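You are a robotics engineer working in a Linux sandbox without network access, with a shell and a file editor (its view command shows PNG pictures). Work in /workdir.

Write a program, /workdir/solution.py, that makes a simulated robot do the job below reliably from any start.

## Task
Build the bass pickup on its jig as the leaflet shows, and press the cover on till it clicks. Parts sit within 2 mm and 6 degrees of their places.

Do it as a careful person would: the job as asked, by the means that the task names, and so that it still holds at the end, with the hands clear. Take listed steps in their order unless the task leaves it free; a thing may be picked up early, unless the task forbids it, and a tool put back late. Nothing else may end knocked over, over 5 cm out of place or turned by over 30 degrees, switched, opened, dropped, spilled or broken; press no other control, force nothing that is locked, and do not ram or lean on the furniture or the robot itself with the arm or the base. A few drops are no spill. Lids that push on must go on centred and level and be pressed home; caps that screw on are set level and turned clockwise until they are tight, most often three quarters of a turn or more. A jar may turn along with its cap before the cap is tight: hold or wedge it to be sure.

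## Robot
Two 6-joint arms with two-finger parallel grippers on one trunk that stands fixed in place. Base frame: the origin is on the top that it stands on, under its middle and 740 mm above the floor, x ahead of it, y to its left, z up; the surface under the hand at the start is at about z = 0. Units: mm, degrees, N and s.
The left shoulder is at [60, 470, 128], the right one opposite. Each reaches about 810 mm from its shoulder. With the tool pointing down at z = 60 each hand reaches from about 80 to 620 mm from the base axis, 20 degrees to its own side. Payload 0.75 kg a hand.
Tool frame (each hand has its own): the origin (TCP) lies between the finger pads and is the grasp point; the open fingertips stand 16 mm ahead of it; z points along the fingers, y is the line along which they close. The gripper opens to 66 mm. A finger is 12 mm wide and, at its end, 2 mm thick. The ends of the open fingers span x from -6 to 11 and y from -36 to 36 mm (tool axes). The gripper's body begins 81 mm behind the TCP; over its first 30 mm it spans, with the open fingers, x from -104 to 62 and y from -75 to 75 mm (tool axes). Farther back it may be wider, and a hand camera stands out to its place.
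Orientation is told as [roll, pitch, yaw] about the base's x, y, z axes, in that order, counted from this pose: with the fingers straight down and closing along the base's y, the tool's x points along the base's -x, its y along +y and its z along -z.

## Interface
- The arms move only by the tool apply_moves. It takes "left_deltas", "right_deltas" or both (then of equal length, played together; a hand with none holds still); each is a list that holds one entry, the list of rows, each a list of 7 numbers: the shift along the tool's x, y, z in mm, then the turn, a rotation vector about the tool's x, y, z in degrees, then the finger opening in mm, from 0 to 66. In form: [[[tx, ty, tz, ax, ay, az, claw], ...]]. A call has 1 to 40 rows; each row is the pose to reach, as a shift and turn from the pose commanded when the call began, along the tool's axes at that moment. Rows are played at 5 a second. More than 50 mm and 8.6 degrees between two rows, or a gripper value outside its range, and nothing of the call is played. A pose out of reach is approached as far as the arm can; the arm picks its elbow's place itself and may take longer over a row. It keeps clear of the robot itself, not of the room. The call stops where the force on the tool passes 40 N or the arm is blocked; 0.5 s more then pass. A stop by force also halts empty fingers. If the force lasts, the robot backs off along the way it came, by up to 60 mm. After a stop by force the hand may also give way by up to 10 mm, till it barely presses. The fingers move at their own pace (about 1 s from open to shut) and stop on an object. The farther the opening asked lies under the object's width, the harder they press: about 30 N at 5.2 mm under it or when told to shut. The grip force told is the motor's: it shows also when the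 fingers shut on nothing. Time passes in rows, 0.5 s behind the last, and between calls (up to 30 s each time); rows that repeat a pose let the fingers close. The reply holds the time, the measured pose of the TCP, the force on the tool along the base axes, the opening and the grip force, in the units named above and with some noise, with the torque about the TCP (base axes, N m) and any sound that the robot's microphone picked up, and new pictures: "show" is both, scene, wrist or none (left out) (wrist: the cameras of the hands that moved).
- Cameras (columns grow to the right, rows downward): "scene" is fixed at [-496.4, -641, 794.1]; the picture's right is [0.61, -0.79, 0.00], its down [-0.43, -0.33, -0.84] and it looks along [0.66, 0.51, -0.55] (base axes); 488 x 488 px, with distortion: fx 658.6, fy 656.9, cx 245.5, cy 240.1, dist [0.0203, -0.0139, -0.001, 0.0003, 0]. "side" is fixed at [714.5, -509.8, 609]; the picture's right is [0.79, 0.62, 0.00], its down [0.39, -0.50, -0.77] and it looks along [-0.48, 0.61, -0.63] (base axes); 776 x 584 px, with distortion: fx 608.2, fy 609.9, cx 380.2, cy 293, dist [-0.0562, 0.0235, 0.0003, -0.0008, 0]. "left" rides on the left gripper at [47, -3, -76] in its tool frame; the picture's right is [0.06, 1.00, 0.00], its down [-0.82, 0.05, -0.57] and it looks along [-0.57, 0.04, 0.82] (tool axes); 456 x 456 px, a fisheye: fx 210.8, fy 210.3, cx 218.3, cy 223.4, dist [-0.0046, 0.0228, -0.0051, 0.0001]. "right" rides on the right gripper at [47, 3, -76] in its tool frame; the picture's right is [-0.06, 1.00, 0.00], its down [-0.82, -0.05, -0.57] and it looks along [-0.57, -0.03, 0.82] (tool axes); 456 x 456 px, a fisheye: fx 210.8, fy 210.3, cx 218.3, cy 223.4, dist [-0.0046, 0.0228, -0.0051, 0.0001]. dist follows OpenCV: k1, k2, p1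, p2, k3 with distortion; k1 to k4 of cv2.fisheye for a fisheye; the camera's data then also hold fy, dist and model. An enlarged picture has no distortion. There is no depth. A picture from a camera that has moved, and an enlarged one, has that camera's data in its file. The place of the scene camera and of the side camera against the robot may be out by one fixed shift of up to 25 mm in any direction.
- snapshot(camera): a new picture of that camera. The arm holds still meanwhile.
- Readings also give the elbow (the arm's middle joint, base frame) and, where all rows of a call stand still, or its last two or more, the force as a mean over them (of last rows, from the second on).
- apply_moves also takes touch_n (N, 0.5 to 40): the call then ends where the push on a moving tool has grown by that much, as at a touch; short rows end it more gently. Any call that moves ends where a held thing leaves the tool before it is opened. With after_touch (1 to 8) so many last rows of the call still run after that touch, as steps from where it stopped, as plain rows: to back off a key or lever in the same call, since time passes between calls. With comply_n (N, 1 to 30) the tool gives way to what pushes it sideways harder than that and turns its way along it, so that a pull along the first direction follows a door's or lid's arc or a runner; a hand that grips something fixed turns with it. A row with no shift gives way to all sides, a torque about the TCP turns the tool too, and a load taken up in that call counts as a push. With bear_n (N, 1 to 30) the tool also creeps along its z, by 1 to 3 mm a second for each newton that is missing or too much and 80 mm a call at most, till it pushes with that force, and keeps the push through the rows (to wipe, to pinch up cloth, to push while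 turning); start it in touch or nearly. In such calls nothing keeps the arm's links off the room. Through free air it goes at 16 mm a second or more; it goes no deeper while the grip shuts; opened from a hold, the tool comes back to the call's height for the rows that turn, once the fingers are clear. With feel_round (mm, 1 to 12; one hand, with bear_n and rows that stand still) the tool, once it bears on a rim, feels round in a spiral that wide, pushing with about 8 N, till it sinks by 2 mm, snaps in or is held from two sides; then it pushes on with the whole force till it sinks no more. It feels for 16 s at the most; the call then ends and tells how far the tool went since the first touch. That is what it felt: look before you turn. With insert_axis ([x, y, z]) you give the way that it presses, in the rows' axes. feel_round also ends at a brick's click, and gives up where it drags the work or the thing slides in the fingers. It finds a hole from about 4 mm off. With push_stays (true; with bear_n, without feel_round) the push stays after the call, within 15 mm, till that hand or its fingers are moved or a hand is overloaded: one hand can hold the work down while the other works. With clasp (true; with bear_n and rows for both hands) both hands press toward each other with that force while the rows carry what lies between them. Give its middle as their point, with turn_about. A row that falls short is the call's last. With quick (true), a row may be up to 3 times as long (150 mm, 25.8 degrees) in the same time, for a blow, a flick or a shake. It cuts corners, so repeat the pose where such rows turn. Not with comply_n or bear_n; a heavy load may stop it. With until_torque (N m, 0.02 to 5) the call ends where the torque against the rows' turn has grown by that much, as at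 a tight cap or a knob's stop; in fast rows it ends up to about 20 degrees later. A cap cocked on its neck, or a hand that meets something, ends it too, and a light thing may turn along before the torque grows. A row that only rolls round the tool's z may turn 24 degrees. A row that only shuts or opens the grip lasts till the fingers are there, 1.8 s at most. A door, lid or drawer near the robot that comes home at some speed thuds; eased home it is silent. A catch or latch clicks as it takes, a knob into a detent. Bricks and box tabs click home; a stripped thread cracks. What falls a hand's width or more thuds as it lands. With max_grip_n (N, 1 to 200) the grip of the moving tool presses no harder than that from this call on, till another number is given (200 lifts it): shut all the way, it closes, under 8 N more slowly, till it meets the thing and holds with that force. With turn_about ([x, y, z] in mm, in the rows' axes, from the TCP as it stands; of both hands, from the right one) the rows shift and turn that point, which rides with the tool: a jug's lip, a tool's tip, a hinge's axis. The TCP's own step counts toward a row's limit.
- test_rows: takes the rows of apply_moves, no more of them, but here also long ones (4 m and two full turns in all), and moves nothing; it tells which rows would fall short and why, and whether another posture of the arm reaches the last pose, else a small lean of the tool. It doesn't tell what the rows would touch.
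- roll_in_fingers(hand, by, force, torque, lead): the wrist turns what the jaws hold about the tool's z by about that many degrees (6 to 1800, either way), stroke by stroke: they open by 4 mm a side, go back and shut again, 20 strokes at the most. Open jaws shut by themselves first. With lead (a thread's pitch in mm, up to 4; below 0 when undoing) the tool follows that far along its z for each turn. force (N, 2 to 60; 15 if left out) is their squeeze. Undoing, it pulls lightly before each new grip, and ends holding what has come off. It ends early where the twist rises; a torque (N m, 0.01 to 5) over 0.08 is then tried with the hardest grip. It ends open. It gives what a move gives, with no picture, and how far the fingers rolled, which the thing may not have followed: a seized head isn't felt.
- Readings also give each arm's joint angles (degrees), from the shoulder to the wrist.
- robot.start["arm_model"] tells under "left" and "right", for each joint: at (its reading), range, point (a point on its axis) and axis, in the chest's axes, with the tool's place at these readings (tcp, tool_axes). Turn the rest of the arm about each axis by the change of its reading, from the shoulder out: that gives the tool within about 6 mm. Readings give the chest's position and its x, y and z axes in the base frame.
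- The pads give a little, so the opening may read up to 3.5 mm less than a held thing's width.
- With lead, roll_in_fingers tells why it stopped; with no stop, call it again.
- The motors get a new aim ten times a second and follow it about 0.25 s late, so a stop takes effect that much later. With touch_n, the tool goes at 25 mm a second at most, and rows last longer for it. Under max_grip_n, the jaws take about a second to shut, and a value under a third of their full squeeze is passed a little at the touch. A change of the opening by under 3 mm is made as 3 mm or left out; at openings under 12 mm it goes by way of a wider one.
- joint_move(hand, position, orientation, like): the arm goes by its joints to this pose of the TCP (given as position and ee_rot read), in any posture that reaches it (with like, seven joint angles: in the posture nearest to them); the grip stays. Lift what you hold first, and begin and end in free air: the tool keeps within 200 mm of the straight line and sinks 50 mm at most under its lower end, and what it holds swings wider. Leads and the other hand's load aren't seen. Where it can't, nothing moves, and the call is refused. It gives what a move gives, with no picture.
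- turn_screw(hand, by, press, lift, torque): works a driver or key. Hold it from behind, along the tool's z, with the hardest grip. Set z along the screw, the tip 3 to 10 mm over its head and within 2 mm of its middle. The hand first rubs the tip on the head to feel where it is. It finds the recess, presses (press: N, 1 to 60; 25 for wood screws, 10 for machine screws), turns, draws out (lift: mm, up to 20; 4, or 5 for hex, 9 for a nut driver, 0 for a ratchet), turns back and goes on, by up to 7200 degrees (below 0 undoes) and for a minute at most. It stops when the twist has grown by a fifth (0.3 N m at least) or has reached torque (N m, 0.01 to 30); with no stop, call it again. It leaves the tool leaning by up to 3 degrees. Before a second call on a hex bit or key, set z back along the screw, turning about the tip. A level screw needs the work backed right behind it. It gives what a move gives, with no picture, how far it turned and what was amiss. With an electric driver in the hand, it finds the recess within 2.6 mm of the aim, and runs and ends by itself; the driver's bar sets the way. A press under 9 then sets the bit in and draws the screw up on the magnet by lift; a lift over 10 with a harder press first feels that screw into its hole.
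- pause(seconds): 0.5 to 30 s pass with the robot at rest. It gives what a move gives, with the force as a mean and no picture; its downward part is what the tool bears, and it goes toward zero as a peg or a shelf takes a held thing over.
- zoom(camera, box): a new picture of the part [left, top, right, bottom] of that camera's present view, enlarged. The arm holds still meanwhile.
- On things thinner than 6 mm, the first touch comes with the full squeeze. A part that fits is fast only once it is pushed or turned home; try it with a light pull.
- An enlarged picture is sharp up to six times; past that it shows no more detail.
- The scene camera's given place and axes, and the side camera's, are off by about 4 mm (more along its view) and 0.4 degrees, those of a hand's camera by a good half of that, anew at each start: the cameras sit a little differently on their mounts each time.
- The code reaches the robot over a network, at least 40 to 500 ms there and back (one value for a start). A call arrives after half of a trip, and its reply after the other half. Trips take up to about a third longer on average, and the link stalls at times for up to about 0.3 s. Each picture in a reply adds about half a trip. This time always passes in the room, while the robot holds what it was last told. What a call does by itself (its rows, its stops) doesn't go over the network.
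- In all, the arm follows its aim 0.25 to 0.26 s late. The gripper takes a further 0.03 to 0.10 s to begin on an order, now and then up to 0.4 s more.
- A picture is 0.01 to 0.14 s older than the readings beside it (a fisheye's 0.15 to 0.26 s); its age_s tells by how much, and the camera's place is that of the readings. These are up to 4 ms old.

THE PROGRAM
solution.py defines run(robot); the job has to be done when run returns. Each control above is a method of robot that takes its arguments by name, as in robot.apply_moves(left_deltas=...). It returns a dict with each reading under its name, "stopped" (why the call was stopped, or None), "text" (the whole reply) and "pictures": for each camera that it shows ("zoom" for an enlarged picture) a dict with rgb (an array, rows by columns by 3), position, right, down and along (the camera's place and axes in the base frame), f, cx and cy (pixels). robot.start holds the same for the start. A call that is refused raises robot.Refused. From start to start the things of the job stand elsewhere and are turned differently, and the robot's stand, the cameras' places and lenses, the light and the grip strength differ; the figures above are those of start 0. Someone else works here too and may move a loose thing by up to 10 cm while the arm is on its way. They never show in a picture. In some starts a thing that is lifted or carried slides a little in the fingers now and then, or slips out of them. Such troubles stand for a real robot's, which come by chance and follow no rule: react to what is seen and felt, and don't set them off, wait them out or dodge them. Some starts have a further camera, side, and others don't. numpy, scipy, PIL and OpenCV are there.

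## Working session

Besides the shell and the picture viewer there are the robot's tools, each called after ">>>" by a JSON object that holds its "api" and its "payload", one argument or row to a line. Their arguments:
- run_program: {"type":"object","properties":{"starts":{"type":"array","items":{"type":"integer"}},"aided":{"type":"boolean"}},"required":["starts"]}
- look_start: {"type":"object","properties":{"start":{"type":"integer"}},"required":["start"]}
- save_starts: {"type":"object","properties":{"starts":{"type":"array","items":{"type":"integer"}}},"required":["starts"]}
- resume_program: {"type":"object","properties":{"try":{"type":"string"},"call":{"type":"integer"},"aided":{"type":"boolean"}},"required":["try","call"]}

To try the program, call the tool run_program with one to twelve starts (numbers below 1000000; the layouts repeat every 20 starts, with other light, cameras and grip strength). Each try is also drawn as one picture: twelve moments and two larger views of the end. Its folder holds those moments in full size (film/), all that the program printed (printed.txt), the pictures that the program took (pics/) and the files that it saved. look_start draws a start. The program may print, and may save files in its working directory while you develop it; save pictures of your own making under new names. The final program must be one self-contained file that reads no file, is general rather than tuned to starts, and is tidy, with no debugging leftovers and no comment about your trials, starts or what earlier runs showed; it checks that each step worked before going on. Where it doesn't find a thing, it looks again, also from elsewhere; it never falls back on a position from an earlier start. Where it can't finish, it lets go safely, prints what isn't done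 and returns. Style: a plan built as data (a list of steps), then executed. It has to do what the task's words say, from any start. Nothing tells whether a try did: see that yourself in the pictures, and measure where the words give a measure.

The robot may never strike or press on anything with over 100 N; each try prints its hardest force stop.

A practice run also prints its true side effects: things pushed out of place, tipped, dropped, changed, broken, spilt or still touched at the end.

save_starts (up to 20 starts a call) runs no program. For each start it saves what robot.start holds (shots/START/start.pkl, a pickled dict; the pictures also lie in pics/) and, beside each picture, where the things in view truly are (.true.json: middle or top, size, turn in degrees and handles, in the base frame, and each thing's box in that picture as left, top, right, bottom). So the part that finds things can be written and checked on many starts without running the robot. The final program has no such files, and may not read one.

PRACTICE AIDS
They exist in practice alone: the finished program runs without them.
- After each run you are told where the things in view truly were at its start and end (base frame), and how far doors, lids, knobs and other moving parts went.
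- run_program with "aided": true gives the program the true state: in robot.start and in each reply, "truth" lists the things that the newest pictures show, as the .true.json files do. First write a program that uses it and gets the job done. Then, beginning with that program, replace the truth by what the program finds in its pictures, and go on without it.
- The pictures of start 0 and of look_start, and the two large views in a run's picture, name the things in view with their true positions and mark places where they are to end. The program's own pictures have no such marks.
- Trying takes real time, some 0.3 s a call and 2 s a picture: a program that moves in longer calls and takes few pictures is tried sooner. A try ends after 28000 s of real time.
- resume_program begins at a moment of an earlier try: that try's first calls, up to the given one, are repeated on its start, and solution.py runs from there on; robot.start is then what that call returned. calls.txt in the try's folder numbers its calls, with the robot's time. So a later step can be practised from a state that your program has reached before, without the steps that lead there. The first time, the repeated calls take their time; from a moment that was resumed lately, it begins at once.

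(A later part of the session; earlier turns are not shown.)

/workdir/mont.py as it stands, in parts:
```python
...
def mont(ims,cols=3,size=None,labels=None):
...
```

>>> {"api": "run_program", "payload": {
  "starts": [1]
}}

```text
start 1: the program ran to its end; ended at 81 s after 101 calls; force stops 0; side effects: none; picture: runs/004_start1/film.png
truly, at the start (base frame, mm): pickup jig middle [302.0, 42.0, 17.0], turned -82.0 degrees; brass baseplate middle [267.0, 238.0, 26.0], turned -89.0 degrees; ferrite bar middle [327.0, 239.0, 19.0], turned -89.0 degrees; copper coil middle [292.0, -104.0, 21.0], turned 29.0 degrees; copper coil middle [417.0, -111.0, 21.0], turned 85.0 degrees; steel pole middle [379.0, -77.0, 12.0], turned 17.0 degrees; steel pole middle [438.0, -255.0, 12.0], turned 14.0 degrees; steel pole middle [209.0, -82.0, 12.0], turned -80.0 degrees; steel pole middle [250.0, -219.0, 18.0], turned -90.0 degrees; steel pole middle [377.0, -249.0, 12.0], turned 120.0 degrees; steel pole middle [343.0, -250.0, 12.0], turned -50.0 degrees; steel pole middle [292.0, -183.0, 18.0], turned -90.0 degrees; steel pole middle [292.0, -219.0, 18.0], turned -90.0 degrees; pickup cover middle [395.0, 239.0, 19.0], turned -89.0 degrees; shell board middle [322.0, 239.0, 8.0], turned -89.0 degrees; pole block middle [320.0, -165.0, 7.0], turned -90.0 degrees
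truly, at the end (base frame, mm): pickup jig middle [302.0, 42.0, 17.0], turned -82.0 degrees; brass baseplate middle [267.0, 238.0, 26.0], turned -89.0 degrees; ferrite bar middle [327.0, 239.0, 19.0], turned -89.0 degrees; copper coil middle [292.0, -104.0, 21.0], turned 29.0 degrees; copper coil middle [417.0, -111.0, 21.0], turned 85.0 degrees; steel pole middle [379.0, -77.0, 12.0], turned 17.0 degrees; steel pole middle [438.0, -255.0, 12.0], turned 14.0 degrees; steel pole middle [209.0, -82.0, 12.0], turned -80.0 degrees; steel pole middle [250.0, -219.0, 18.0], turned -90.0 degrees; steel pole middle [377.0, -249.0, 12.0], turned 120.0 degrees; steel pole middle [343.0, -250.0, 12.0], turned -50.0 degrees; steel pole middle [292.0, -183.0, 18.0], turned -90.0 degrees; steel pole middle [292.0, -219.0, 18.0], turned -90.0 degrees; pickup cover middle [395.0, 239.0, 19.0], turned -89.0 degrees; pole block middle [320.0, -165.0, 7.0], turned -90.0 degrees; pickup leaflet middle [563.0, 40.0, 133.0], turned -95.0 degrees
1] [4.8, 6.0, 1.0] 66.0 None
[0.0, 0.0, 0.0, 0.0, -0.5, 0.0, 66.0] 70.5 [292.6, -102.4, 133.7] [-1.3, 1.6, 0.0] [57.4, 17.8, 0.0, 84.1, 0.7, 80.1, 57.2] [5.5, 9.2, 0.3] 66.0 None
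[0.0, 0.0, 0.0, 0.0, -0.5, 0.0, 66.0] 71.3 [292.6, -102.5, 133.0] [-1.6, 1.1, 0.0] [57.6, 17.8, 0.0, 84.3, 0.1, 79.9, 57.6] [6.9, 9.3, 0.8] 66.0 None

[0.0, 0.0, 0.0, 0.0, 0.0, 0.5, 66.0] 72.0 [292.4, -102.4, 133.1] [-1.6, 1.0, 0.0] [57.7, 17.8, 0.0, 84.3, 0.0, 79.9, 57.6] [4.6, 6.4, -0.1] 66.0 None
[0.0, 0.0, 0.0, 0.0, 0.0, 0.5, 66.0] 72.8 [292.0, -103.4, 133.1] [-1.9, 1.2, -0.6] [57.7, 17.8, 0.0, 84.3, 0.0, 80.2, 58.2] [1.9, 2.1, -1.9] 66.0 None
[0.0, 0.0, 0.0, 0.0, 0.0, 0.5, 66.0] 73.6 [292.2, -102.3, 133.3] [-1.6, 1.1, -0.7] [57.7, 17.8, 0.0, 84.3, 0.1, 79.9, 58.3] [5.4, 7.3, -0.9] 66.0 None
[0.0, 0.0, 0.0, 0.0, 0.0, 0.5, 66.0] 74.3 [292.8, -102.4, 133.2] [-1.6, 0.9, -1.8] [57.7, 17.7, 0.0, 84.3, -0.1, 79.8, 59.4] [4.8, 7.2, -0.5] 66.0 None
[0.0, 0.0, 0.0, 0.0, 0.0, 0.5, 66.0] 75.1 [291.7, -102.0, 133.4] [-1.5, 1.1, -2.0] [57.7, 17.7, 0.0, 84.3, 0.2, 79.9, 59.6] [3.5, 6.8, -2.0] 66.0 None
[0.0, 0.0, 0.0, 0.0, 0.0, 0.5, 66.0] 75.9 [292.1, -102.5, 133.5] [-1.7, 1.1, -2.7] [57.7, 17.7, 0.0, 84.3, 0.1, 80.0, 60.3] [3.1, 3.6, -0.1] 66.0 None

[0.0, 0.0, 0.0, 0.0, 0.0, -0.5, 66.0] 76.6 [292.4, -102.6, 133.6] [-1.7, 1.0, -2.9] [57.7, 17.7, 0.0, 84.3, 0.0, 80.0, 60.5] [3.8, 4.6, -2.0] 66.0 None
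[0.0, 0.0, 0.0, 0.0, 0.0, -0.5, 66.0] 77.5 [292.1, -102.6, 133.0] [-1.7, 1.0, -2.3] [57.7, 17.7, 0.0, 84.5, 0.1, 79.8, 60.0] [4.1, 4.8, -1.4] 66.0 None
[0.0, 0.0, 0.0, 0.0, 0.0, -0.5, 66.0] 78.3 [292.2, -102.3, 133.5] [-1.5, 0.9, -1.7] [57.7, 17.6, 0.0, 84.5, 0.1, 79.7, 59.4] [7.0, 10.2, 1.2] 66.0 None
[0.0, 0.0, 0.0, 0.0, 0.0, -0.5, 66.0] 79.0 [291.3, -103.3, 133.8] [-1.7, 1.1, -1.2] [57.7, 17.6, 0.0, 84.5, 0.1, 80.0, 58.8] [3.0, 3.2, -1.6] 66.0 None
[0.0, 0.0, 0.0, 0.0, 0.0, -0.5, 66.0] 79.8 [291.3, -103.3, 133.9] [-1.7, 1.1, -1.2] [57.7, 17.6, 0.0, 84.5, 0.1, 80.0, 58.8] [0.2, 2.0, -1.6] 66.0 None
[0.0, 0.0, 0.0, 0.0, 0.0, -0.5, 66.0] 80.5 [291.5, -102.7, 133.5] [-1.5, 1.0, -0.4] [57.7, 17.6, 0.0, 84.5, 0.1, 79.8, 58.0] [2.9, 4.0, -1.1] 66.0 None

{'stopped': None, 'text': 'right hand would fall short: row 1 (row 1: the arm is stretched; short by 253.0 mm and 0.0 degrees; no clear posture reaches the last pose from here)', 'right hand would fall short': 'row 1 (row 1: the arm is stretched; short by 253.0 mm and 0.0 degrees; no clear posture reaches the last pose from here)', 'pictures': {}}
```

```bash
cd /workdir; head -130 runs/004_start1/printed.txt | sed 's/, / /g; s/ 66.0 None//; s/0\.0 0\.0 0\.0 66.0//' | cut -c1-400
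```

```text
/workdir/runs/004_start1 True ['Refused' '__class__' '__delattr__' '__dict__' '__dir__' '__doc__' '__eq__' '__firstlineno__' '__format__' '__ge__' '__getattr__' '__getattribute__' '__getstate__' '__gt__' '__hash__' '__init__' '__init_subclass__' '__le__' '__lt__' '__module__' '__ne__' '__new__' '__reduce__' '__reduce_ex__' '__repr__' '__setattr__' '__sizeof__' '__static_attributes__' '__str__' '__
[0 0 0 0 0 0 66] 0.8 [292.9 -299.6 342.1] [-0.6 0.8 0.1] [36.2 -8.9 0.0 77.7 0.0 112.2 36.0] [-0.7 0.2 0.5]
t: 0.8
left_position: [394.3 469.9 201.7]
left_ee_rot: [0.2 1.2 -0.4]
left_force: [0.6 -0.1 0.0]
left_mean force: [0.22 0.66 0.06]
left_torque: [-0.08 0.07 -0.03]
left_gripper_width: 66.0
left_grasp_force: 0.1
left_joint angles: [0.2 -3.7 0.0 99.4 -0.2 85.5 -0.2]
left_elbow: [100.0 470.0 430.8]
right_position: [292.9 -299.6 342.1]
right_ee_rot: [-0.6 0.8 0.1]
right_force: [-0.7 0.2 0.5]
right_mean force: [0.04 0.0 -0.09]
right_torque: [0.04 -0.06 0.01]
right_gripper_width: 66.0
right_grasp_force: 0.1
right_joint angles: [36.2 -8.9 0.0 77.7 0.0 112.2 36.0]
right_elbow: [70.0 -463.1 433.9]
right joints allow a turn about the tool's z of: [130.0 -210.0]
chest position: [0.0 0.1 127.8]
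chest axes: [[1.0 0.0 0.0] [0.0 1.0 0.0] [0.0 0.0 1.0]]
dict_keys(['stopped' 'text' 't' 'left_position' 'left_ee_rot' 'left_force' 'left_mean force' 'left_torque' 'left_gripper_width' 'left_grasp_force' 'left_joint angles' 'left_elbow' 'right_position' 'right_ee_rot' 'right_force' 'right_mean force' 'right_torque' 'right_gripper_width' 'right_grasp_force' 'right_joint angles' 'right_elbow' "right joints allow a turn about the tool's z of" 'chest positi
[0 200 200 0 0 0 66] 3.4 [290.4 -105.7 137.9] [-1.4 0.8 0.3] [57.7 16.6 0.0 85.1 -0.1 79.9 57.4] [-5.4 -8.0 -1.8]
[0 0 0 0 0 0 66] 4.5 [290.8 -104.8 137.2] [-1.3 0.7 0.3] [57.7 16.8 0.0 85.0 0.0 79.8 57.4] [-4.9 -8.1 -1.4]
t: 7.1
left_position: [394.2 469.8 201.6]
left_ee_rot: [0.2 1.2 -0.4]
left_force: [0.3 1.2 0.4]
left_mean force: [0.31 0.43 0.25]
left_torque: [-0.08 0.04 -0.06]
left_gripper_width: 66.0
left_grasp_force: 0.0
left_joint angles: [0.2 -3.7 0.0 99.4 -0.2 85.5 -0.2]
left_elbow: [100.0 470.0 430.8]
right_position: [290.9 -104.4 137.3]
right_ee_rot: [-1.3 0.7 0.3]
right_force: [-4.5 -6.7 -0.8]
right_mean force: [-4.05 -7.46 -1.27]
right_torque: [-0.09 0.02 0.12]
right_gripper_width: 66.0
right_grasp_force: 0.1
right_joint angles: [57.8 16.8 0.0 84.9 0.0 79.8 57.4]
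right_elbow: [137.0 -348.0 398.3]
chest position: [0.0 0.1 127.8]
chest axes: [[1.0 0.0 0.0] [0.0 1.0 0.0] [0.0 0.0 1.0]]
[1.0 0.0 0.0 ] 7.8 [290.9 -104.3 137.4] [-1.2 0.7 0.3] [57.8 16.8 0.0 84.9 0.0 79.8 57.5] [-3.0 -7.0 -0.9]
[1.0 0.0 0.0 ] 8.6 [290.7 -104.1 137.6] [-1.2 0.7 0.1] [57.8 16.8 0.0 84.9 0.0 79.8 57.6] [-1.9 -4.1 -0.4]
[1.0 0.0 0.0 ] 9.4 [290.4 -103.8 137.6] [-1.2 0.7 0.1] [57.8 16.8 0.0 84.9 0.0 79.8 57.7] [-0.2 0.0 0.1]
[1.0 0.0 0.0 ] 10.1 [290.0 -103.0 137.7] [-1.1 0.6 0.1] [57.9 16.8 0.0 84.8 0.0 79.6 57.8] [2.6 5.2 1.6]
[1.0 0.0 0.0 ] 10.9 [288.0 -103.0 136.1] [-1.3 0.7 0.1] [58.2 16.8 0.0 85.2 0.0 79.5 58.0] [4.0 4.9 1.3]
[1.0 0.0 0.0 ] 11.7 [286.6 -102.2 135.7] [-1.3 0.7 0.1] [58.4 16.8 0.0 85.2 0.0 79.5 58.2] [4.0 6.2 1.0]
[1.0 0.0 0.0 ] 12.4 [286.5 -102.3 135.7] [-1.3 0.7 0.1] [58.4 16.8 0.0 85.2 0.0 79.5 58.2] [4.8 6.3 1.7]
[1.0 0.0 0.0 ] 13.2 [285.9 -102.4 135.4] [-1.4 0.8 0.1] [58.5 16.8 0.0 85.3 0.0 79.5 58.3] [5.6 6.6 0.6]
[1.0 0.0 0.0 ] 13.9 [284.2 -103.3 133.9] [-1.6 0.9 0.1] [58.6 16.8 0.0 85.7 0.0 79.5 58.4] [6.9 8.1 1.2]
[1.0 0.0 0.0 ] 14.7 [283.0 -102.5 132.9] [-1.6 0.9 0.1] [58.8 16.8 0.0 85.8 0.0 79.3 58.6] [6.4 7.5 1.4]

[-1.0 0.0 0.0 ] 15.5 [282.9 -102.6 132.9] [-1.6 0.9 0.1] [58.8 16.8 0.0 85.8 0.0 79.3 58.6] [2.9 4.7 -0.5]
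[-1.0 0.0 0.0 ] 16.2 [282.8 -102.6 133.0] [-1.7 0.9 0.1] [58.8 16.8 0.0 85.8 0.0 79.3 58.6] [0.9 1.4 -1.4]
[-1.0 0.0 0.0 ] 17.0 [282.7 -103.0 133.1] [-1.7 1.0 0.1] [58.8 16.7 0.0 85.8 0.0 79.4 58.6] [-1.6 -4.0 -2.6]
[-1.0 0.0 0.0 ] 17.8 [282.7 -102.9 133.3] [-1.7 1.0 0.1] [58.8 16.7 0.0 85.8 0.0 79.5 58.6] [-2.2 -2.5 -2.5]
[-1.0 0.0 0.0 ] 18.5 [282.8 -103.0 133.6] [-1.7 1.0 0.1] [58.8 16.7 0.0 85.8 0.0 79.5 58.6] [-3.6 -4.7 -3.3]
[-1.0 0.0 0.0 ] 19.3 [283.5 -102.5 134.5] [-1.5 0.9 0.2] [58.7 16.7 0.0 85.6 0.0 79.5 58.4] [-2.5 -4.0 -3.7]
[-1.0 0.0 0.0 ] 20.1 [284.6 -102.7 135.4] [-1.5 0.8 0.2] [58.6 16.7 0.0 85.4 0.0 79.5 58.3] [-3.9 -5.9 -3.1]
[-1.0 0.0 0.0 ] 20.8 [285.5 -102.4 136.7] [-1.4 0.8 0.2] [58.5 16.7 0.0 85.2 0.0 79.7 58.2] [-4.8 -6.2 -2.5]
[-1.0 0.0 0.0 ] 21.6 [286.4 -102.1 137.6] [-1.3 0.7 0.2] [58.4 16.7 0.0 85.0 0.0 79.8 58.1] [-5.4 -6.9 -3.2]
[-1.0 0.0 0.0 ] 22.4 [287.5 -101.9 138.4] [-1.2 0.7 0.2] [58.3 16.7 0.0 84.8 0.0 79.9 58.0] [-6.3 -7.9 -1.7]

[0.0 1.0 0.0 ] 23.1 [288.0 -100.9 138.5] [-1.1 0.6 0.2] [58.3 16.9 0.0 84.5 0.0 79.9 58.0] [-5.5 -8.4 -2.8]
[0.0 1.0 0.0 ] 23.9 [288.3 -100.4 138.7] [-1.2 0.7 0.2] [58.3 17.1 0.0 84.2 0.0 80.0 58.0] [-5.5 -8.5 -2.2]
[0.0 1.0 0.0 ] 24.6 [288.4 -100.3 138.8] [-1.1 0.6 0.2] [58.3 17.1 0.0 84.2 0.0 80.0 58.0] [-6.0 -8.0 -2.5]
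[0.0 1.0 0.0 ] 25.4 [289.2 -99.2 138.7] [-1.2 0.7 0.2] [58.3 17.3 0.0 83.9 0.0 80.1 58.0] [-4.8 -8.9 -2.5]
[0.0 1.0 0.0 ] 26.2 [289.3 -99.0 138.6] [-1.2 0.7 0.2] [58.3 17.4 0.0 83.9 0.0 80.1 58.0] [-5.1 -7.4 -2.5]
[0.0 1.0 0.0 ] 26.9 [289.8 -98.0 138.4] [-1.2 0.7 0.2] [58.3 17.7 0.0 83.4 0.0 80.3 58.0] [-4.7 -8.1 -2.7]
[0.0 1.0 0.0 ] 27.7 [290.1 -97.6 138.4] [-1.2 0.7 0.2] [58.3 17.8 0.0 83.3 0.0 80.3 58.0] [-4.8 -9.2 -2.5]
[0.0 1.0 0.0 ] 28.5 [290.5 -96.6 139.4] [-1.2 0.7 0.2] [58.3 17.9 0.0 82.9 0.0 80.6 58.0] [-4.5 -8.9 -2.4]
[0.0 1.0 0.0 ] 29.2 [290.9 -96.0 138.4] [-1.2 0.7 0.2] [58.3 18.1 0.0 82.7 0.0 80.6 58.1] [-4.4 -8.6 -1.9]
[0.0 1.0 0.0 ] 30.0 [290.5 -95.3 138.8] [-1.2 0.7 0.1] [58.4 18.1 0.0 82.7 0.0 80.6 58.2] [-4.2 -9.2 -2.7]

[0.0 -1.0 0.0 ] 30.8 [290.6 -95.2 138.8] [-1.2 0.7 0.1] [58.4 18.1 0.0 82.6 0.0 80.6 58.2] [-3.9 -6.5 -2.2]
[0.0 -1.0 0.0 ] 31.5 [290.6 -95.1 138.9] [-1.1 0.7 0.1] [58.4 18.1 0.0 82.6 0.0 80.6 58.3] [-1.0 -2.6 1.0]
[0.0 -1.0 0.0 ] 32.3 [290.9 -94.7 138.8] [-1.0 0.6 0.1] [58.4 18.2 0.0 82.6 0.0 80.4 58.3] [1.7 1.5 1.7]
[0.0 -1.0 0.0 ] 33.0 [290.6 -94.9 138.0] [-1.1 0.6 0.1] [58.4 18.2 0.0 82.7 0.0 80.4 58.3] [2.8 5.7 2.4]
[0.0 -1.0 0.0 ] 33.8 [290.1 -95.7 136.7] [-1.2 0.7 0.1] [58.4 18.2 0.0 83.0 0.0 80.2 58.3] [3.3 6.6 0.9]
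[0.0 -1.0 0.0 ] 34.6 [289.6 -96.5 135.3] [-1.4 0.8 0.1] [58.4 18.1 0.0 83.3 0.0 80.2 58.3] [4.8 8.4 -0.1]
[0.0 -1.0 0.0 ] 35.3 [289.5 -97.1 134.3] [-1.5 0.8 0.1] [58.4 18.1 0.0 83.5 0.0 80.1 58.3] [5.6 7.9 1.3]
[0.0 -1.0 0.0 ] 36.1 [289.0 -97.7 133.7] [-1.6 0.9 0.1] [58.4 18.1 0.0 83.7 0.0 80.0 58.2] [5.1 9.6 0.8]
[0.0 -1.0 0.0 ] 36.9 [288.5 -98.4 132.9] [-1.6 0.9 0.1] [58.4 18.0 0.0 83.9 0.0 79.9 58.2] [5.5 9.9 -0.6]
[0.0 -1.0 0.0 ] 37.6 [288.4 -99.4 132.7] [-1.7 1.0 0.2] [58.4 17.9 0.0 84.2 0.0 79.8 58.1] [5.6 10.2 1.0]

[0.0 0.0 1.0 ] 38.4 [288.4 -99.5 132.7] [-1.7 1.0 0.2] [58.4 17.9 0.0 84.2 0.0 79.8 58.1] [5.2 10.0 1.3]
[0.0 0.0 1.0 ] 39.2 [288.5 -99.4 132.2] [-1.6 0.9 0.2] [58.4 17.9 0.0 84.4 0.0 79.6 58.1] [5.1 9.3 0.7]
[0.0 0.0 1.0 ] 39.9 [288.9 -99.3 132.1] [-1.5 0.9 0.2] [58.3 17.9 0.0 84.4 0.0 79.5 58.1] [4.3 8.5 1.6]
[0.0 0.0 1.0 ] 40.7 [289.0 -99.3 131.7] [-1.5 0.9 0.2] [58.3 17.8 0.0 84.5 0.0 79.4 58.1] [4.6 7.6 1.2]
[0.0 0.0 1.0 ] 41.5 [288.8 -99.2 130.8] [-1.4 0.8 0.2] [58.3 17.8 0.0 84.7 0.0 79.1 58.1] [2.9 7.1 1.9]
[0.0 0.0 1.0 ] 42.2 [289.3 -99.8 129.7] [-1.4 0.8 0.2] [58.2 17.8 0.0 84.9 0.0 78.9 57.9] [4.7 9.1 1.8]
[0.0 0.0 1.0 ] 43.0 [289.3 -100.0 129.0] [-1.4 0.8 0.2] [58.2 17.8 0.0 85.1 0.0 78.7 57.9] [2.7 7.5 1.2]
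[0.0 0.0 1.0 ] 43.8 [289.5 -99.8 128.9] [-1.3 0.8 0.2] [58.2 17.8 0.0 85.1 0.0 78.6 57.9] [3.8 6.9 2.6]
[0.0 0.0 1.0 ] 44.5 [289.7 -99.5 128.8] [-1.2 0.7 0.2] [58.2 17.8 0.0 85.1 0.0 78.4 57.9] [2.4 6.0 1.4]
[0.0 0.0 1.0 ] 45.3 [289.8 -99.5 128.7] [-1.2 0.7 0.2] [58.2 17.8 0.0 85.2 0.0 78.4 57.9] [2.2 5.5 2.0]

[0.0 0.0 -1.0 ] 46.1 [289.3 -100.1 127.0] [-1.3 0.8 0.2] [58.2 17.8 0.0 85.4 0.0 78.3 57.9] [3.5 7.0 0.8]
[0.0 0.0 -1.0 ] 46.8 [289.0 -100.9 127.4] [-1.4 0.8 0.2] [58.2 17.8 0.0 85.4 0.0 78.5 57.9] [1.5 2.7 -0.9]
[0.0 0.0 -1.0 ] 47.6 [288.7 -101.3 127.5] [-1.5 0.9 0.2] [58.2 17.8 0.0 85.4 0.0 78.6 57.9] [2.4 5.2 -1.3]
[0.0 0.0 -1.0 ] 48.4 [288.3 -102.0 127.6] [-1.7 1.0 0.2] [58.2 17.8 0.0 85.4 0.0 78.9 57.9] [0.7 1.4 -1.9]
[0.0 0.0 -1.0 ] 49.1 [288.4 -102.0 127.8] [-1.7 1.0 0.2] [58.2 17.7 0.0 85.4 0.0 78.9 57.9] [2.5 3.5 -1.8]
[0.0 0.0 -1.0 ] 49.9 [288.1 -102.5 127.9] [-1.8 1.1 0.2] [58.2 17.7 0.0 85.4 0.0 79.0 57.9] [0.6 3.2 -3.4]
[0.0 0.0 -1.0 ] 50.6 [287.8 -103.3 128.1] [-2.0 1.2 0.2] [58.2 17.7 0.0 85.4 0.0 79.3 57.9] [-2.1 -0.9 -3.9]
[0.0 0.0 -1.0 ] 51.4 [287.8 -103.3 128.4] [-2.0 1.2 0.2] [58.2 17.7 0.0 85.4 0.0 79.3 57.9] [-1.4 -0.7 -4.1]
[0.0 0.0 -1.0 ] 52.2 [287.7 -103.4 128.8] [-2.1 1.3 0.2] [58.2 17.7 0.0 85.3 0.0 79.5 57.9] [-0.5 -0.6 -4.2]
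[0.0 0.0 -1.0 ] 52.9 [287.8 -103.2 129.8] [-2.1 1.3 0.2] [58.2 17.7 0.0 85.1 0.0 79.7 57.9] [-1.5 -0.3 -4.9]

[0.0 0.0 0.0 0.5 0.0 0.0 66.0] 53.7 [288.9 -102.8 132.4] [-2.1 1.0 0.2] [58.2 17.7 0.0 84.6 -0.2 80.1 57.9] [-2.3 -3.7 -4.2]
[0.0 0.0 0.0 0.5 0.0 0.0 66.0] 54.5 [289.2 -103.1 134.1] [-2.2 1.1 0.2] [58.1 17.7 0.0 84.3 -0.2 80.5 57.9] [-1.5 -3.9 -3.4]
[0.0 0.0 0.0 0.5 0.0 0.0 66.0] 55.2 [290.3 -104.4 136.3] [-2.7 0.8 0.3] [58.1 17.7 0.0 83.9 -0.7 81.2 57.9] [-3.3 -6.0 -2.5]
[0.0 0.0 0.0 0.5 0.0 0.0 66.0] 56.0 [290.4 -105.1 138.4] [-3.2 0.8 0.2] [58.2 17.7 0.0 83.4 -1.0 82.0 58.0] [-4.2 -9.3 -2.5]
[0.0 0.0 0.0 0.5 0.0 0.0 66.0] 56.8 [291.4 -104.7 139.9] [-3.6 0.8 0.2] [58.2 18.0 0.0 82.7 -1.2 82.8 58.1] [-4.8 -9.5 -2.7]
[0.0 0.0 0.0 0.5 0.0 0.0 66.0] 57.5 [291.0 -105.0 139.2] [-4.0 0.8 0.1] [58.3 18.3 0.0 82.5 -1.5 83.1 58.4] [-4.7 -9.0 -2.2]

[0.0 0.0 0.0 -0.5 0.0 0.0 66.0] 58.3 [291.2 -104.7 139.2] [-4.0 0.7 0.1] [58.3 18.3 0.0 82.4 -1.5 83.0 58.4] [-3.6 -8.6 -1.9]
[0.0 0.0 0.0 -0.5 0.0 0.0 66.0] 59.0 [291.6 -102.6 139.2] [-3.4 0.6 0.0] [58.4 18.3 0.0 82.4 -1.2 82.6 58.4] [0.2 1.3 1.7]
[0.0 0.0 0.0 -0.5 0.0 0.0 66.0] 59.8 [291.4 -101.1 137.3] [-2.8 0.5 0.0] [58.4 18.3 0.0 82.8 -1.0 81.7 58.4] [3.3 5.5 1.8]
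[0.0 0.0 0.0 -0.5 0.0 0.0 66.0] 60.6 [290.8 -100.7 134.9] [-2.6 0.7 0.0] [58.3 18.3 0.0 83.2 -0.8 81.1 58.4] [4.7 8.0 1.1]
[0.0 0.0 0.0 -0.5 0.0 0.0 66.0] 61.3 [290.1 -100.7 133.8] [-2.5 0.8 -0.1] [58.3 18.3 0.0 83.5 -0.6 80.8 58.4] [4.7 9.7 1.4]
[0.0 0.0 0.0 -0.5 0.0 0.0 66.0] 62.1 [289.1 -100.3 132.3] [-1.8 0.9 0.0] [58.3 17.9 0.0 84.3 -0.1 79.8 58.2] [5.9 10.1 1.1]

[0.0 0.0 0.0 0.0 0.5 0.0 66.0] 62.9 [289.0 -100.6 132.4] [-1.6 1.2 0.2] [58.1 17.8 0.0 84.4 0.2 79.9 57.7] [2.3 6.2 -1.1]
[0.0 0.0 0.0 0.0 0.5 0.0 66.0] 63.6 [287.2 -102.7 133.0] [-2.0 2.1 0.3] [57.9 17.8 0.0 84.3 0.7 80.8 57.4] [-2.7 -2.4 -4.1]
```

```bash
cd /workdir; cat > kin.py <<'E'
import numpy as np
from scipy.spatial.transform import Rotation as Ro
JOINTS=[0,1,3,4,5,6]
DOWN=np.diag([-1.,1.,-1.])
def pose(R=np.eye(3),p=(0,0,0)):
    T=np.eye(4);T[:3,:3]=R;T[:3,3]=p;return T
def inv(T): return pose(T[:3,:3].T,-T[:3,:3].T@T[:3,3])
def rot(v):
    import cv2
    return cv2.Rodrigues(np.asarray(v,float))[0]
def rvec(R): return Ro.from_matrix(R).as_rotvec()
def read_pose(r,h): return pose(Ro.from_euler('xyz',r[h+'_ee_rot'],degrees=True).as_matrix()@DOWN,r[h+'_position'])
class Chain:
    def __init__(s,start,h):
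        m=start['arm_model'][h]
        C=pose(np.array(start['chest axes']).T,start['chest position'])
        s.C=C
        s.at=np.radians(np.array(m['at'])[JOINTS]); s.range=np.radians(np.array(m['range'])[JOINTS])
        s.pt=np.array(m['point'])[JOINTS]@C[:3,:3].T+C[:3,3]
        ax=np.array(m['axis'])[JOINTS]@C[:3,:3].T; s.ax=ax/np.linalg.norm(ax,axis=1)[:,None]
        s.T0=C@pose(Ro.from_matrix(np.array(m['tool_axes']).T).as_matrix(),m['tcp'])
    def fk(s,q,jac=False):
        T=np.eye(4);P=[];A=[]
        for j in range(6):
            P.append(T[:3,:3]@s.pt[j]+T[:3,3]);A.append(T[:3,:3]@s.ax[j])
            R=rot(s.ax[j]*(q[j]-s.at[j]))
            T=T@pose(R,s.pt[j]-R@s.pt[j])
        T=T@s.T0
        if not jac: return T
        P=np.array(P);A=np.array(A)
        return T,np.vstack([np.cross(A,T[:3,3]-P).T,A.T])
    def ik(s,T,q):
        q=np.array(q,float)
        for i in range(50):
            F,J=s.fk(q,True)
            e=np.r_[T[:3,3]-F[:3,3],rvec(T[:3,:3]@F[:3,:3].T)]
            d=np.linalg.solve(J,e); q+=d/max(1,np.abs(d).max()/.3)
            if np.abs(d).max()<1e-7: break
        return q
def delta(A,B):
    D=inv(A)@B
    return np.r_[D[:3,3],np.degrees(rvec(D[:3,:3]))]
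E
cat > solution.py <<'E'
import numpy as np, sys, pickle
sys.path.insert(0,'/workdir')
from kin import *
def run(robot):
    log=[]
    h='right'; ch=Chain(robot.start,h)
    C=[read_pose(robot.start,h)]; Q=[ch.ik(C[0],ch.at)]
    def go(qs,tag='',**k):
        Ts=[ch.fk(q) for q in qs]
        r=robot.apply_moves(**{h+'_deltas':[[list(delta(C[0],T))+[66] for T in Ts]]},**k)
        C[0]=Ts[-1];Q[0]=qs[-1].copy()
        log.append((tag,Q[0],{a:b for a,b in r.items() if a not in('pictures','truth','text')}))
    rng=np.random.default_rng(0)
    qt=ch.ik(pose(DOWN,[300,30,110]),Q[0])
    go([Q[0]+(qt-Q[0])*i/14 for i in range(1,15)],'go')
    for j in range(6):
        st=[.1,.1,.1,.2,.2,.3][j]
        for s,n in((1,12),(-1,24),(1,12)):
            for i in range(n):
                q=Q[0].copy();q[j]+=np.radians(s*st);go([q],'j%d'%j)
    for k in range(6):
        q=qt+np.radians(rng.normal(size=6)*2)
        go([q],'step')
        for i in range(8): go([q,q,q],'hold')
    pickle.dump((robot.start['arm_model'],{k:v for k,v in robot.start.items() if k!='pictures'},log),open('log.pkl','wb'))
E
```

```text
(no output)
```

>>> {"api": "run_program", "payload": {
  "starts": [1],
  "aided": true
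}}

```text
start 1: the program crashed; ended at 247 s after 308 calls; force stops 0; side effects: none; picture: runs/005_start1/film.png
truly, at the start (base frame, mm): pickup jig middle [302.0, 42.0, 17.0], turned -82.0 degrees; brass baseplate middle [267.0, 238.0, 26.0], turned -89.0 degrees; ferrite bar middle [327.0, 239.0, 19.0], turned -89.0 degrees; copper coil middle [292.0, -104.0, 21.0], turned 29.0 degrees; copper coil middle [417.0, -111.0, 21.0], turned 85.0 degrees; steel pole middle [379.0, -77.0, 12.0], turned 17.0 degrees; steel pole middle [438.0, -255.0, 12.0], turned 14.0 degrees; steel pole middle [209.0, -82.0, 12.0], turned -80.0 degrees; steel pole middle [250.0, -219.0, 18.0], turned -90.0 degrees; steel pole middle [377.0, -249.0, 12.0], turned 120.0 degrees; steel pole middle [343.0, -250.0, 12.0], turned -50.0 degrees; steel pole middle [292.0, -183.0, 18.0], turned -90.0 degrees; steel pole middle [292.0, -219.0, 18.0], turned -90.0 degrees; pickup cover middle [395.0, 239.0, 19.0], turned -89.0 degrees; shell board middle [322.0, 239.0, 8.0], turned -89.0 degrees; pole block middle [320.0, -165.0, 7.0], turned -90.0 degrees
truly, at the end (base frame, mm): pickup jig middle [302.0, 42.0, 17.0], turned -82.0 degrees; brass baseplate middle [267.0, 238.0, 26.0], turned -89.0 degrees; ferrite bar middle [327.0, 239.0, 19.0], turned -89.0 degrees; copper coil middle [292.0, -104.0, 21.0], turned 29.0 degrees; copper coil middle [417.0, -111.0, 21.0], turned 85.0 degrees; steel pole middle [379.0, -77.0, 12.0], turned 17.0 degrees; steel pole middle [438.0, -255.0, 12.0], turned 14.0 degrees; steel pole middle [209.0, -82.0, 12.0], turned -80.0 degrees; steel pole middle [250.0, -219.0, 18.0], turned -90.0 degrees; steel pole middle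 [377.0, -249.0, 12.0], turned 120.0 degrees; steel pole middle [343.0, -250.0, 12.0], turned -50.0 degrees; steel pole middle [292.0, -183.0, 18.0], turned -90.0 degrees; steel pole middle [292.0, -219.0, 18.0], turned -90.0 degrees; pickup cover middle [395.0, 239.0, 19.0], turned -89.0 degrees; pole block middle [320.0, -165.0, 7.0], turned -90.0 degrees; shell board middle [322.0, 239.0, 8.0], turned -89.0 degrees
Traceback (most recent call last):
  File "solution.py", line 23, in run
    go([q],'step')
    ~~^^^^^^^^^^^^
  File "solution.py", line 10, in go
    r=robot.apply_moves(**{h+'_deltas':[[list(delta(C[0],T))+[66] for T in Ts]]},**k)
Refused: row 1 steps farther than a row can; nothing moved
```

```bash
cd /workdir; python3 - <<'E'
s=open('solution.py').read()
s=s.replace("go([q],'step')","go([Q[0]+(q-Q[0])*i/3 for i in (1,2,3)],'step')")
s=s.replace("    for k in range(6):","    pickle.dump((robot.start['arm_model'],{k:v for k,v in robot.start.items() if k!='pictures'},log),open('log.pkl','wb'))\n    for k in range(6):")
open('solution.py','w').write(s)
E
```

```text
(no output)
```

>>> {"api": "run_program", "payload": {
  "starts": [1,5],
  "aided": true
}}

```text
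start 1: the program ran to its end; ended at 289 s after 343 calls; force stops 0; side effects: none; picture: runs/006_start1/film.png
truly, at the start (base frame, mm): pickup jig middle [302.0, 42.0, 17.0], turned -82.0 degrees; brass baseplate middle [267.0, 238.0, 26.0], turned -89.0 degrees; ferrite bar middle [327.0, 239.0, 19.0], turned -89.0 degrees; copper coil middle [292.0, -104.0, 21.0], turned 29.0 degrees; copper coil middle [417.0, -111.0, 21.0], turned 85.0 degrees; steel pole middle [379.0, -77.0, 12.0], turned 17.0 degrees; steel pole middle [438.0, -255.0, 12.0], turned 14.0 degrees; steel pole middle [209.0, -82.0, 12.0], turned -80.0 degrees; steel pole middle [250.0, -219.0, 18.0], turned -90.0 degrees; steel pole middle [377.0, -249.0, 12.0], turned 120.0 degrees; steel pole middle [343.0, -250.0, 12.0], turned -50.0 degrees; steel pole middle [292.0, -183.0, 18.0], turned -90.0 degrees; steel pole middle [292.0, -219.0, 18.0], turned -90.0 degrees; pickup cover middle [395.0, 239.0, 19.0], turned -89.0 degrees; shell board middle [322.0, 239.0, 8.0], turned -89.0 degrees; pole block middle [320.0, -165.0, 7.0], turned -90.0 degrees
truly, at the end (base frame, mm): pickup jig middle [302.0, 42.0, 17.0], turned -82.0 degrees; brass baseplate middle [267.0, 238.0, 26.0], turned -89.0 degrees; ferrite bar middle [327.0, 239.0, 19.0], turned -89.0 degrees; copper coil middle [292.0, -104.0, 21.0], turned 29.0 degrees; copper coil middle [417.0, -111.0, 21.0], turned 85.0 degrees; steel pole middle [379.0, -77.0, 12.0], turned 17.0 degrees; steel pole middle [438.0, -255.0, 12.0], turned 14.0 degrees; steel pole middle [209.0, -82.0, 12.0], turned -80.0 degrees; steel pole middle [250.0, -219.0, 18.0], turned -90.0 degrees; steel pole middle [377.0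, -249.0, 12.0], turned 120.0 degrees; steel pole middle [343.0, -250.0, 12.0], turned -50.0 degrees; steel pole middle [292.0, -183.0, 18.0], turned -90.0 degrees; steel pole middle [292.0, -219.0, 18.0], turned -90.0 degrees; pickup cover middle [395.0, 239.0, 19.0], turned -89.0 degrees; pole block middle [320.0, -165.0, 7.0], turned -90.0 degrees; pickup leaflet middle [563.0, 40.0, 133.0], turned -95.0 degrees

start 5: the program ran to its end; ended at 317 s after 343 calls; force stops 0; side effects: none; picture: runs/006_start5/film.png
truly, at the start (base frame, mm): pickup jig middle [249.0, 26.0, 17.0], turned -64.0 degrees; brass baseplate middle [266.0, 223.0, 26.0], turned -81.0 degrees; ferrite bar middle [326.0, 233.0, 19.0], turned -81.0 degrees; copper coil middle [369.0, -264.0, 11.0], turned -175.0 degrees; copper coil middle [403.0, -165.0, 21.0], turned -90.0 degrees; steel pole middle [250.0, -111.0, 18.0], turned -90.0 degrees; steel pole middle [202.0, -200.0, 12.0], turned -9.0 degrees; steel pole middle [245.0, -252.0, 12.0], turned 96.0 degrees; steel pole middle [441.0, -222.0, 12.0], turned -78.0 degrees; steel pole middle [292.0, -111.0, 18.0], turned -90.0 degrees; steel pole middle [292.0, -147.0, 18.0], turned -90.0 degrees; steel pole middle [365.0, -64.0, 5.0], turned 3.0 degrees; steel pole middle [292.0, -219.0, 18.0], turned -90.0 degrees; pickup cover middle [394.0, 216.0, 19.0], turned 76.0 degrees; pole block middle [320.0, -165.0, 7.0], turned -90.0 degrees; shell board middle [321.0, 232.0, 8.0], turned -81.0 degrees
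truly, at the end (base frame, mm): pickup jig middle [249.0, 26.0, 17.0], turned -64.0 degrees; brass baseplate middle [266.0, 223.0, 26.0], turned -81.0 degrees; ferrite bar middle [326.0, 233.0, 19.0], turned -81.0 degrees; copper coil middle [369.0, -264.0, 11.0], turned -175.0 degrees; copper coil middle [403.0, -165.0, 21.0], turned -90.0 degrees; steel pole middle [250.0, -111.0, 18.0], turned -90.0 degrees; steel pole middle [202.0, -200.0, 12.0], turned -9.0 degrees; steel pole middle [245.0, -252.0, 12.0], turned 96.0 degrees; steel pole middle [441.0, -222.0, 12.0], turned -78.0 degrees; steel pole middle [292.0, -111.0, 18.0], turned -90.0 degrees; steel pole middle [292.0, -147.0, 18.0], turned -90.0 degrees; steel pole middle [365.0, -64.0, 5.0], turned 3.0 degrees; steel pole middle [292.0, -219.0, 18.0], turned -90.0 degrees; pickup cover middle [394.0, 216.0, 19.0], turned 76.0 degrees; pole block middle [320.0, -165.0, 7.0], turned -90.0 degrees; shell board middle [321.0, 232.0, 8.0], turned -81.0 degrees
```

```bash
cd /workdir; ls runs
```

```text
002_start0
003_start1
004_start1
005_start1
006_start1
006_start5
```

```bash
cd /workdir; cat > plot.py <<'E'
import cv2,numpy as np
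COL=[(200,0,0),(0,0,220),(0,140,0),(0,150,200),(160,0,160),(120,120,0),(0,0,0),(120,120,120)]
def plot(series,title='',w=520,h=300,line=True):
    im=np.full((h,w,3),255,np.uint8)
    series=[(np.arange(len(s)),np.asarray(s,float)) if not isinstance(s,tuple) else (np.asarray(s[0],float),np.asarray(s[1],float)) for s in series]
    X=np.concatenate([s[0] for s in series]);Y=np.concatenate([s[1] for s in series])
    x0,x1,y0,y1=np.nanmin(X),np.nanmax(X),np.nanmin(Y),np.nanmax(Y)
    x1+=1e-9;y1+=1e-9
    f=lambda x,y:(int(45+(x-x0)/(x1-x0)*(w-55)),int(h-20-(y-y0)/(y1-y0)*(h-40)))
    def ticks(a,b):
        s=10**np.floor(np.log10((b-a)/3));s*=[m for m in(1,2,5,10) if (b-a)/(s*m)<9][0]
        return np.arange(np.ceil(a/s)*s,b,s)
    for t in ticks(x0,x1): cv2.line(im,f(t,y0),f(t,y1),(225,)*3);cv2.putText(im,'%g'%round(t,4),(f(t,y0)[0]-10,h-5),0,.35,(0,0,0))
    for t in ticks(y0,y1): cv2.line(im,f(x0,t),f(x1,t),(225,)*3);cv2.putText(im,'%g'%round(t,4),(2,f(x0,t)[1]+3),0,.35,(0,0,0))
    for k,(x,y) in enumerate(series):
        P=[f(a,b) for a,b in zip(x,y) if np.isfinite(b)]
        if line: cv2.polylines(im,[np.array(P)],False,COL[k%8],1,cv2.LINE_AA)
        for p in P: cv2.circle(im,p,2,COL[k%8],-1)
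    cv2.putText(im,title,(50,13),0,.45,(0,0,0))
    return im
E
cat > an1.py <<'E'
import pickle,numpy as np,cv2
from kin import *;from plot import *;from mont import mont
np.set_printoptions(precision=2,suppress=True,linewidth=200)
ims=[];S={}
for run in('006_start1','006_start5'):
    _,st,log=pickle.load(open(f'runs/{run}/log.pkl','rb'))
    ch=Chain(st,'right')
    qc=np.degrees([l[1] for l in log]);qr=np.array([l[2]['right_joint angles'] for l in log])[:,JOINTS]
    qm=np.degrees([ch.ik(read_pose(l[2],'right'),l[1]) for l in log])
    tau=np.array([ch.fk(np.radians(q),True)[1].T@np.r_[np.array(l[2]['right_force'])/1000,l[2]['right_torque']] for q,l in zip(qm,log)])
    print(run,'qm-qr',(qm-qr).mean(0),(qm-qr).std(0))
    e=np.array([delta(ch.fk(np.radians(q)),read_pose(l[2],'right')) for q,l in zip(qr,log)]);print(e.mean(0),e.std(0))
    tags=np.array([l[0] for l in log])
    for j in range(6):
        m=tags=='j%d'%j
        S.setdefault(j,[]).append((qc[m,j]-qc[m,j][0],qm[m,j]-qc[m,j][0]))
        S.setdefault(j+6,[]).append((qc[:,j]-qm[:,j],tau[:,j]))
        print(j,np.polyfit(np.radians(qc[:,j]-qm[:,j]),tau[:,j],1))
    for i in range(289,289+18): print(log[i][0],log[i][2]['t'],qm[i]-qc[i],tau[i])
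cv2.imwrite('v/a.png',mont([plot(S[j],'j%d'%(j%6),line=j<6) for j in range(12)],3))
E
python3 an1.py
```

```text
006_start1 qm-qr [-0.   -0.06  0.06 -0.01 -0.01  0.  ] [0.03 0.06 0.11 0.04 0.08 0.05]
[ 0.01 -0.17 -0.23  0.   -0.01  0.01] [0.27 0.17 0.31 0.05 0.04 0.05]
0 [-47.07  -0.05]
1 [5.26 0.33]
2 [1.73 0.16]
3 [-9.23  0.05]
4 [-150.81   -1.61]
5 [-10.06  -0.01]
step 227.1 [-0.22  1.43 -1.14 -0.55  0.72 -0.3 ] [-0.16 -1.11 -2.82 -0.14 -2.45 -0.12]
hold 228.3 [-0.19  1.48 -1.13 -0.59  0.75 -0.27] [-0.   -1.68 -3.3  -0.1  -2.63 -0.06]
hold 229.5 [-0.18  1.43 -1.04 -0.59  0.71 -0.27] [-0.51 -0.83 -2.54 -0.28 -2.31 -0.04]
hold 230.6 [-0.18  1.41 -1.02 -0.59  0.7  -0.26] [-0.3  -1.21 -2.56 -0.17 -2.11 -0.04]
hold 231.8 [-0.17  1.4  -0.99 -0.59  0.68 -0.25] [-0.04 -0.52 -2.15 -0.08 -2.03 -0.08]
hold 232.9 [-0.18  1.33 -0.93 -0.59  0.69 -0.26] [-0.3  -0.95 -2.38 -0.2  -2.04 -0.11]
hold 234.1 [-0.17  1.29 -0.84 -0.59  0.64 -0.25] [-0.01 -0.41 -1.88 -0.07 -1.81 -0.09]
hold 235.3 [-0.16  1.27 -0.81 -0.59  0.63 -0.24] [-0.15 -0.8  -2.07 -0.15 -1.78 -0.05]
hold 236.4 [-0.16  1.27 -0.83 -0.59  0.65 -0.24] [ 0.27 -0.6  -1.84  0.02 -1.67 -0.07]
step 237.6 [-0.26  0.78 -0.88 -0.24  0.87  0.29] [-0.45  1.62  4.02  0.01  3.62  0.06]
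hold 238.8 [-0.23  0.88 -1.04 -0.33  0.89  0.12] [-0.71  1.47  3.74 -0.08  3.4   0.11]
hold 239.9 [-0.23  0.92 -1.11 -0.33  0.92  0.12] [-0.3   2.11  3.97  0.11  3.27  0.09]
hold 241.1 [-0.19  0.95 -1.2  -0.33  0.99  0.15] [-0.7   1.65  3.41 -0.09  2.94  0.11]
hold 242.3 [-0.19  0.98 -1.27 -0.33  1.02  0.16] [-0.89  1.09  3.04 -0.19  2.83  0.08]
hold 243.4 [-0.18  1.02 -1.34 -0.33  1.05  0.16] [-0.4   1.37  3.05  0.02  2.68  0.11]
hold 244.6 [-0.17  1.04 -1.38 -0.33  1.07  0.17] [-0.26  1.83  3.2   0.05  2.56  0.1 ]
hold 245.8 [-0.16  1.08 -1.45 -0.33  1.1   0.17] [-0.27  1.42  2.9   0.05  2.49  0.08]
hold 246.9 [-0.16  1.11 -1.49 -0.33  1.11  0.18] [-1.02  1.54  2.74 -0.22  2.23  0.05]
006_start5 qm-qr [ 0.01 -0.03  0.01  0.01  0.01  0.  ] [0.04 0.06 0.1  0.04 0.07 0.05]
[ 0.16 -0.   -0.19 -0.01  0.01 -0.01] [0.34 0.22 0.35 0.06 0.04 0.06]
0 [-34.33  -0.01]
1 [-23.59  -0.33]
2 [36.34 -0.4 ]
3 [-7.51  0.08]
4 [-118.81   -1.44]
5 [-8.58 -0.02]
step 251.2 [-0.23  1.45 -1.36 -0.55  0.91 -0.61] [-0.22  0.43  0.67 -0.15  0.45 -0.08]
hold 252.4 [-0.22  1.44 -1.33 -0.55  0.89 -0.6 ] [-0.24  0.45  0.58 -0.18  0.33 -0.11]
hold 253.6 [-0.21  1.47 -1.39 -0.55  0.92 -0.6 ] [ 0.06  0.35  0.58 -0.12  0.38 -0.11]
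hold 254.9 [-0.2   1.45 -1.36 -0.55  0.91 -0.59] [-0.42  0.49  0.66 -0.2   0.41 -0.11]
hold 256.1 [-0.2   1.45 -1.38 -0.55  0.93 -0.59] [ 0.25  0.39  0.44  0.    0.21 -0.11]
hold 257.4 [-0.19  1.47 -1.41 -0.55  0.94 -0.57] [-0.13  0.03  0.37 -0.09  0.35 -0.03]
hold 258.6 [-0.19  1.47 -1.41 -0.55  0.94 -0.57] [ 0.27  0.36  0.31  0.01  0.08 -0.09]
hold 259.9 [-0.18  1.45 -1.38 -0.55  0.93 -0.56] [-0.09  0.63  0.76 -0.06  0.44 -0.09]
hold 261.1 [-0.18  1.45 -1.38 -0.55  0.93 -0.56] [ 0.41  0.21  0.32  0.07  0.21 -0.08]
step 262.4 [-0.26  0.65 -0.27 -0.46  0.62  0.31] [-0.86  2.38  4.72 -0.12  4.02  0.12]
hold 263.6 [-0.27  0.76 -0.46 -0.46  0.71  0.29] [-0.25  1.67  3.9   0.07  3.52  0.12]
hold 264.9 [-0.28  0.7  -0.36 -0.42  0.58  0.29] [-0.55  1.81  4.   -0.03  3.55  0.11]
hold 266.1 [-0.27  0.77 -0.48 -0.42  0.62  0.3 ] [-0.23  1.6   3.64  0.07  3.27  0.09]
hold 267.3 [-0.27  0.8  -0.55 -0.42  0.66  0.2 ] [-0.34  1.48  3.25  0.04  2.88  0.07]
hold 268.6 [-0.23  0.82 -0.57 -0.51  0.63  0.24] [0.18 1.44 3.16 0.23 2.84 0.08]
hold 269.8 [-0.22  0.85 -0.64 -0.51  0.66  0.24] [-0.56  1.53  2.9  -0.07  2.45  0.07]
hold 271.1 [-0.23  0.75 -0.45 -0.47  0.48  0.24] [-0.4   1.24  2.8  -0.01  2.52  0.1 ]
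hold 272.3 [-0.22  0.79 -0.5  -0.47  0.49  0.25] [-0.35  0.63  2.44 -0.01  2.46  0.09]
```

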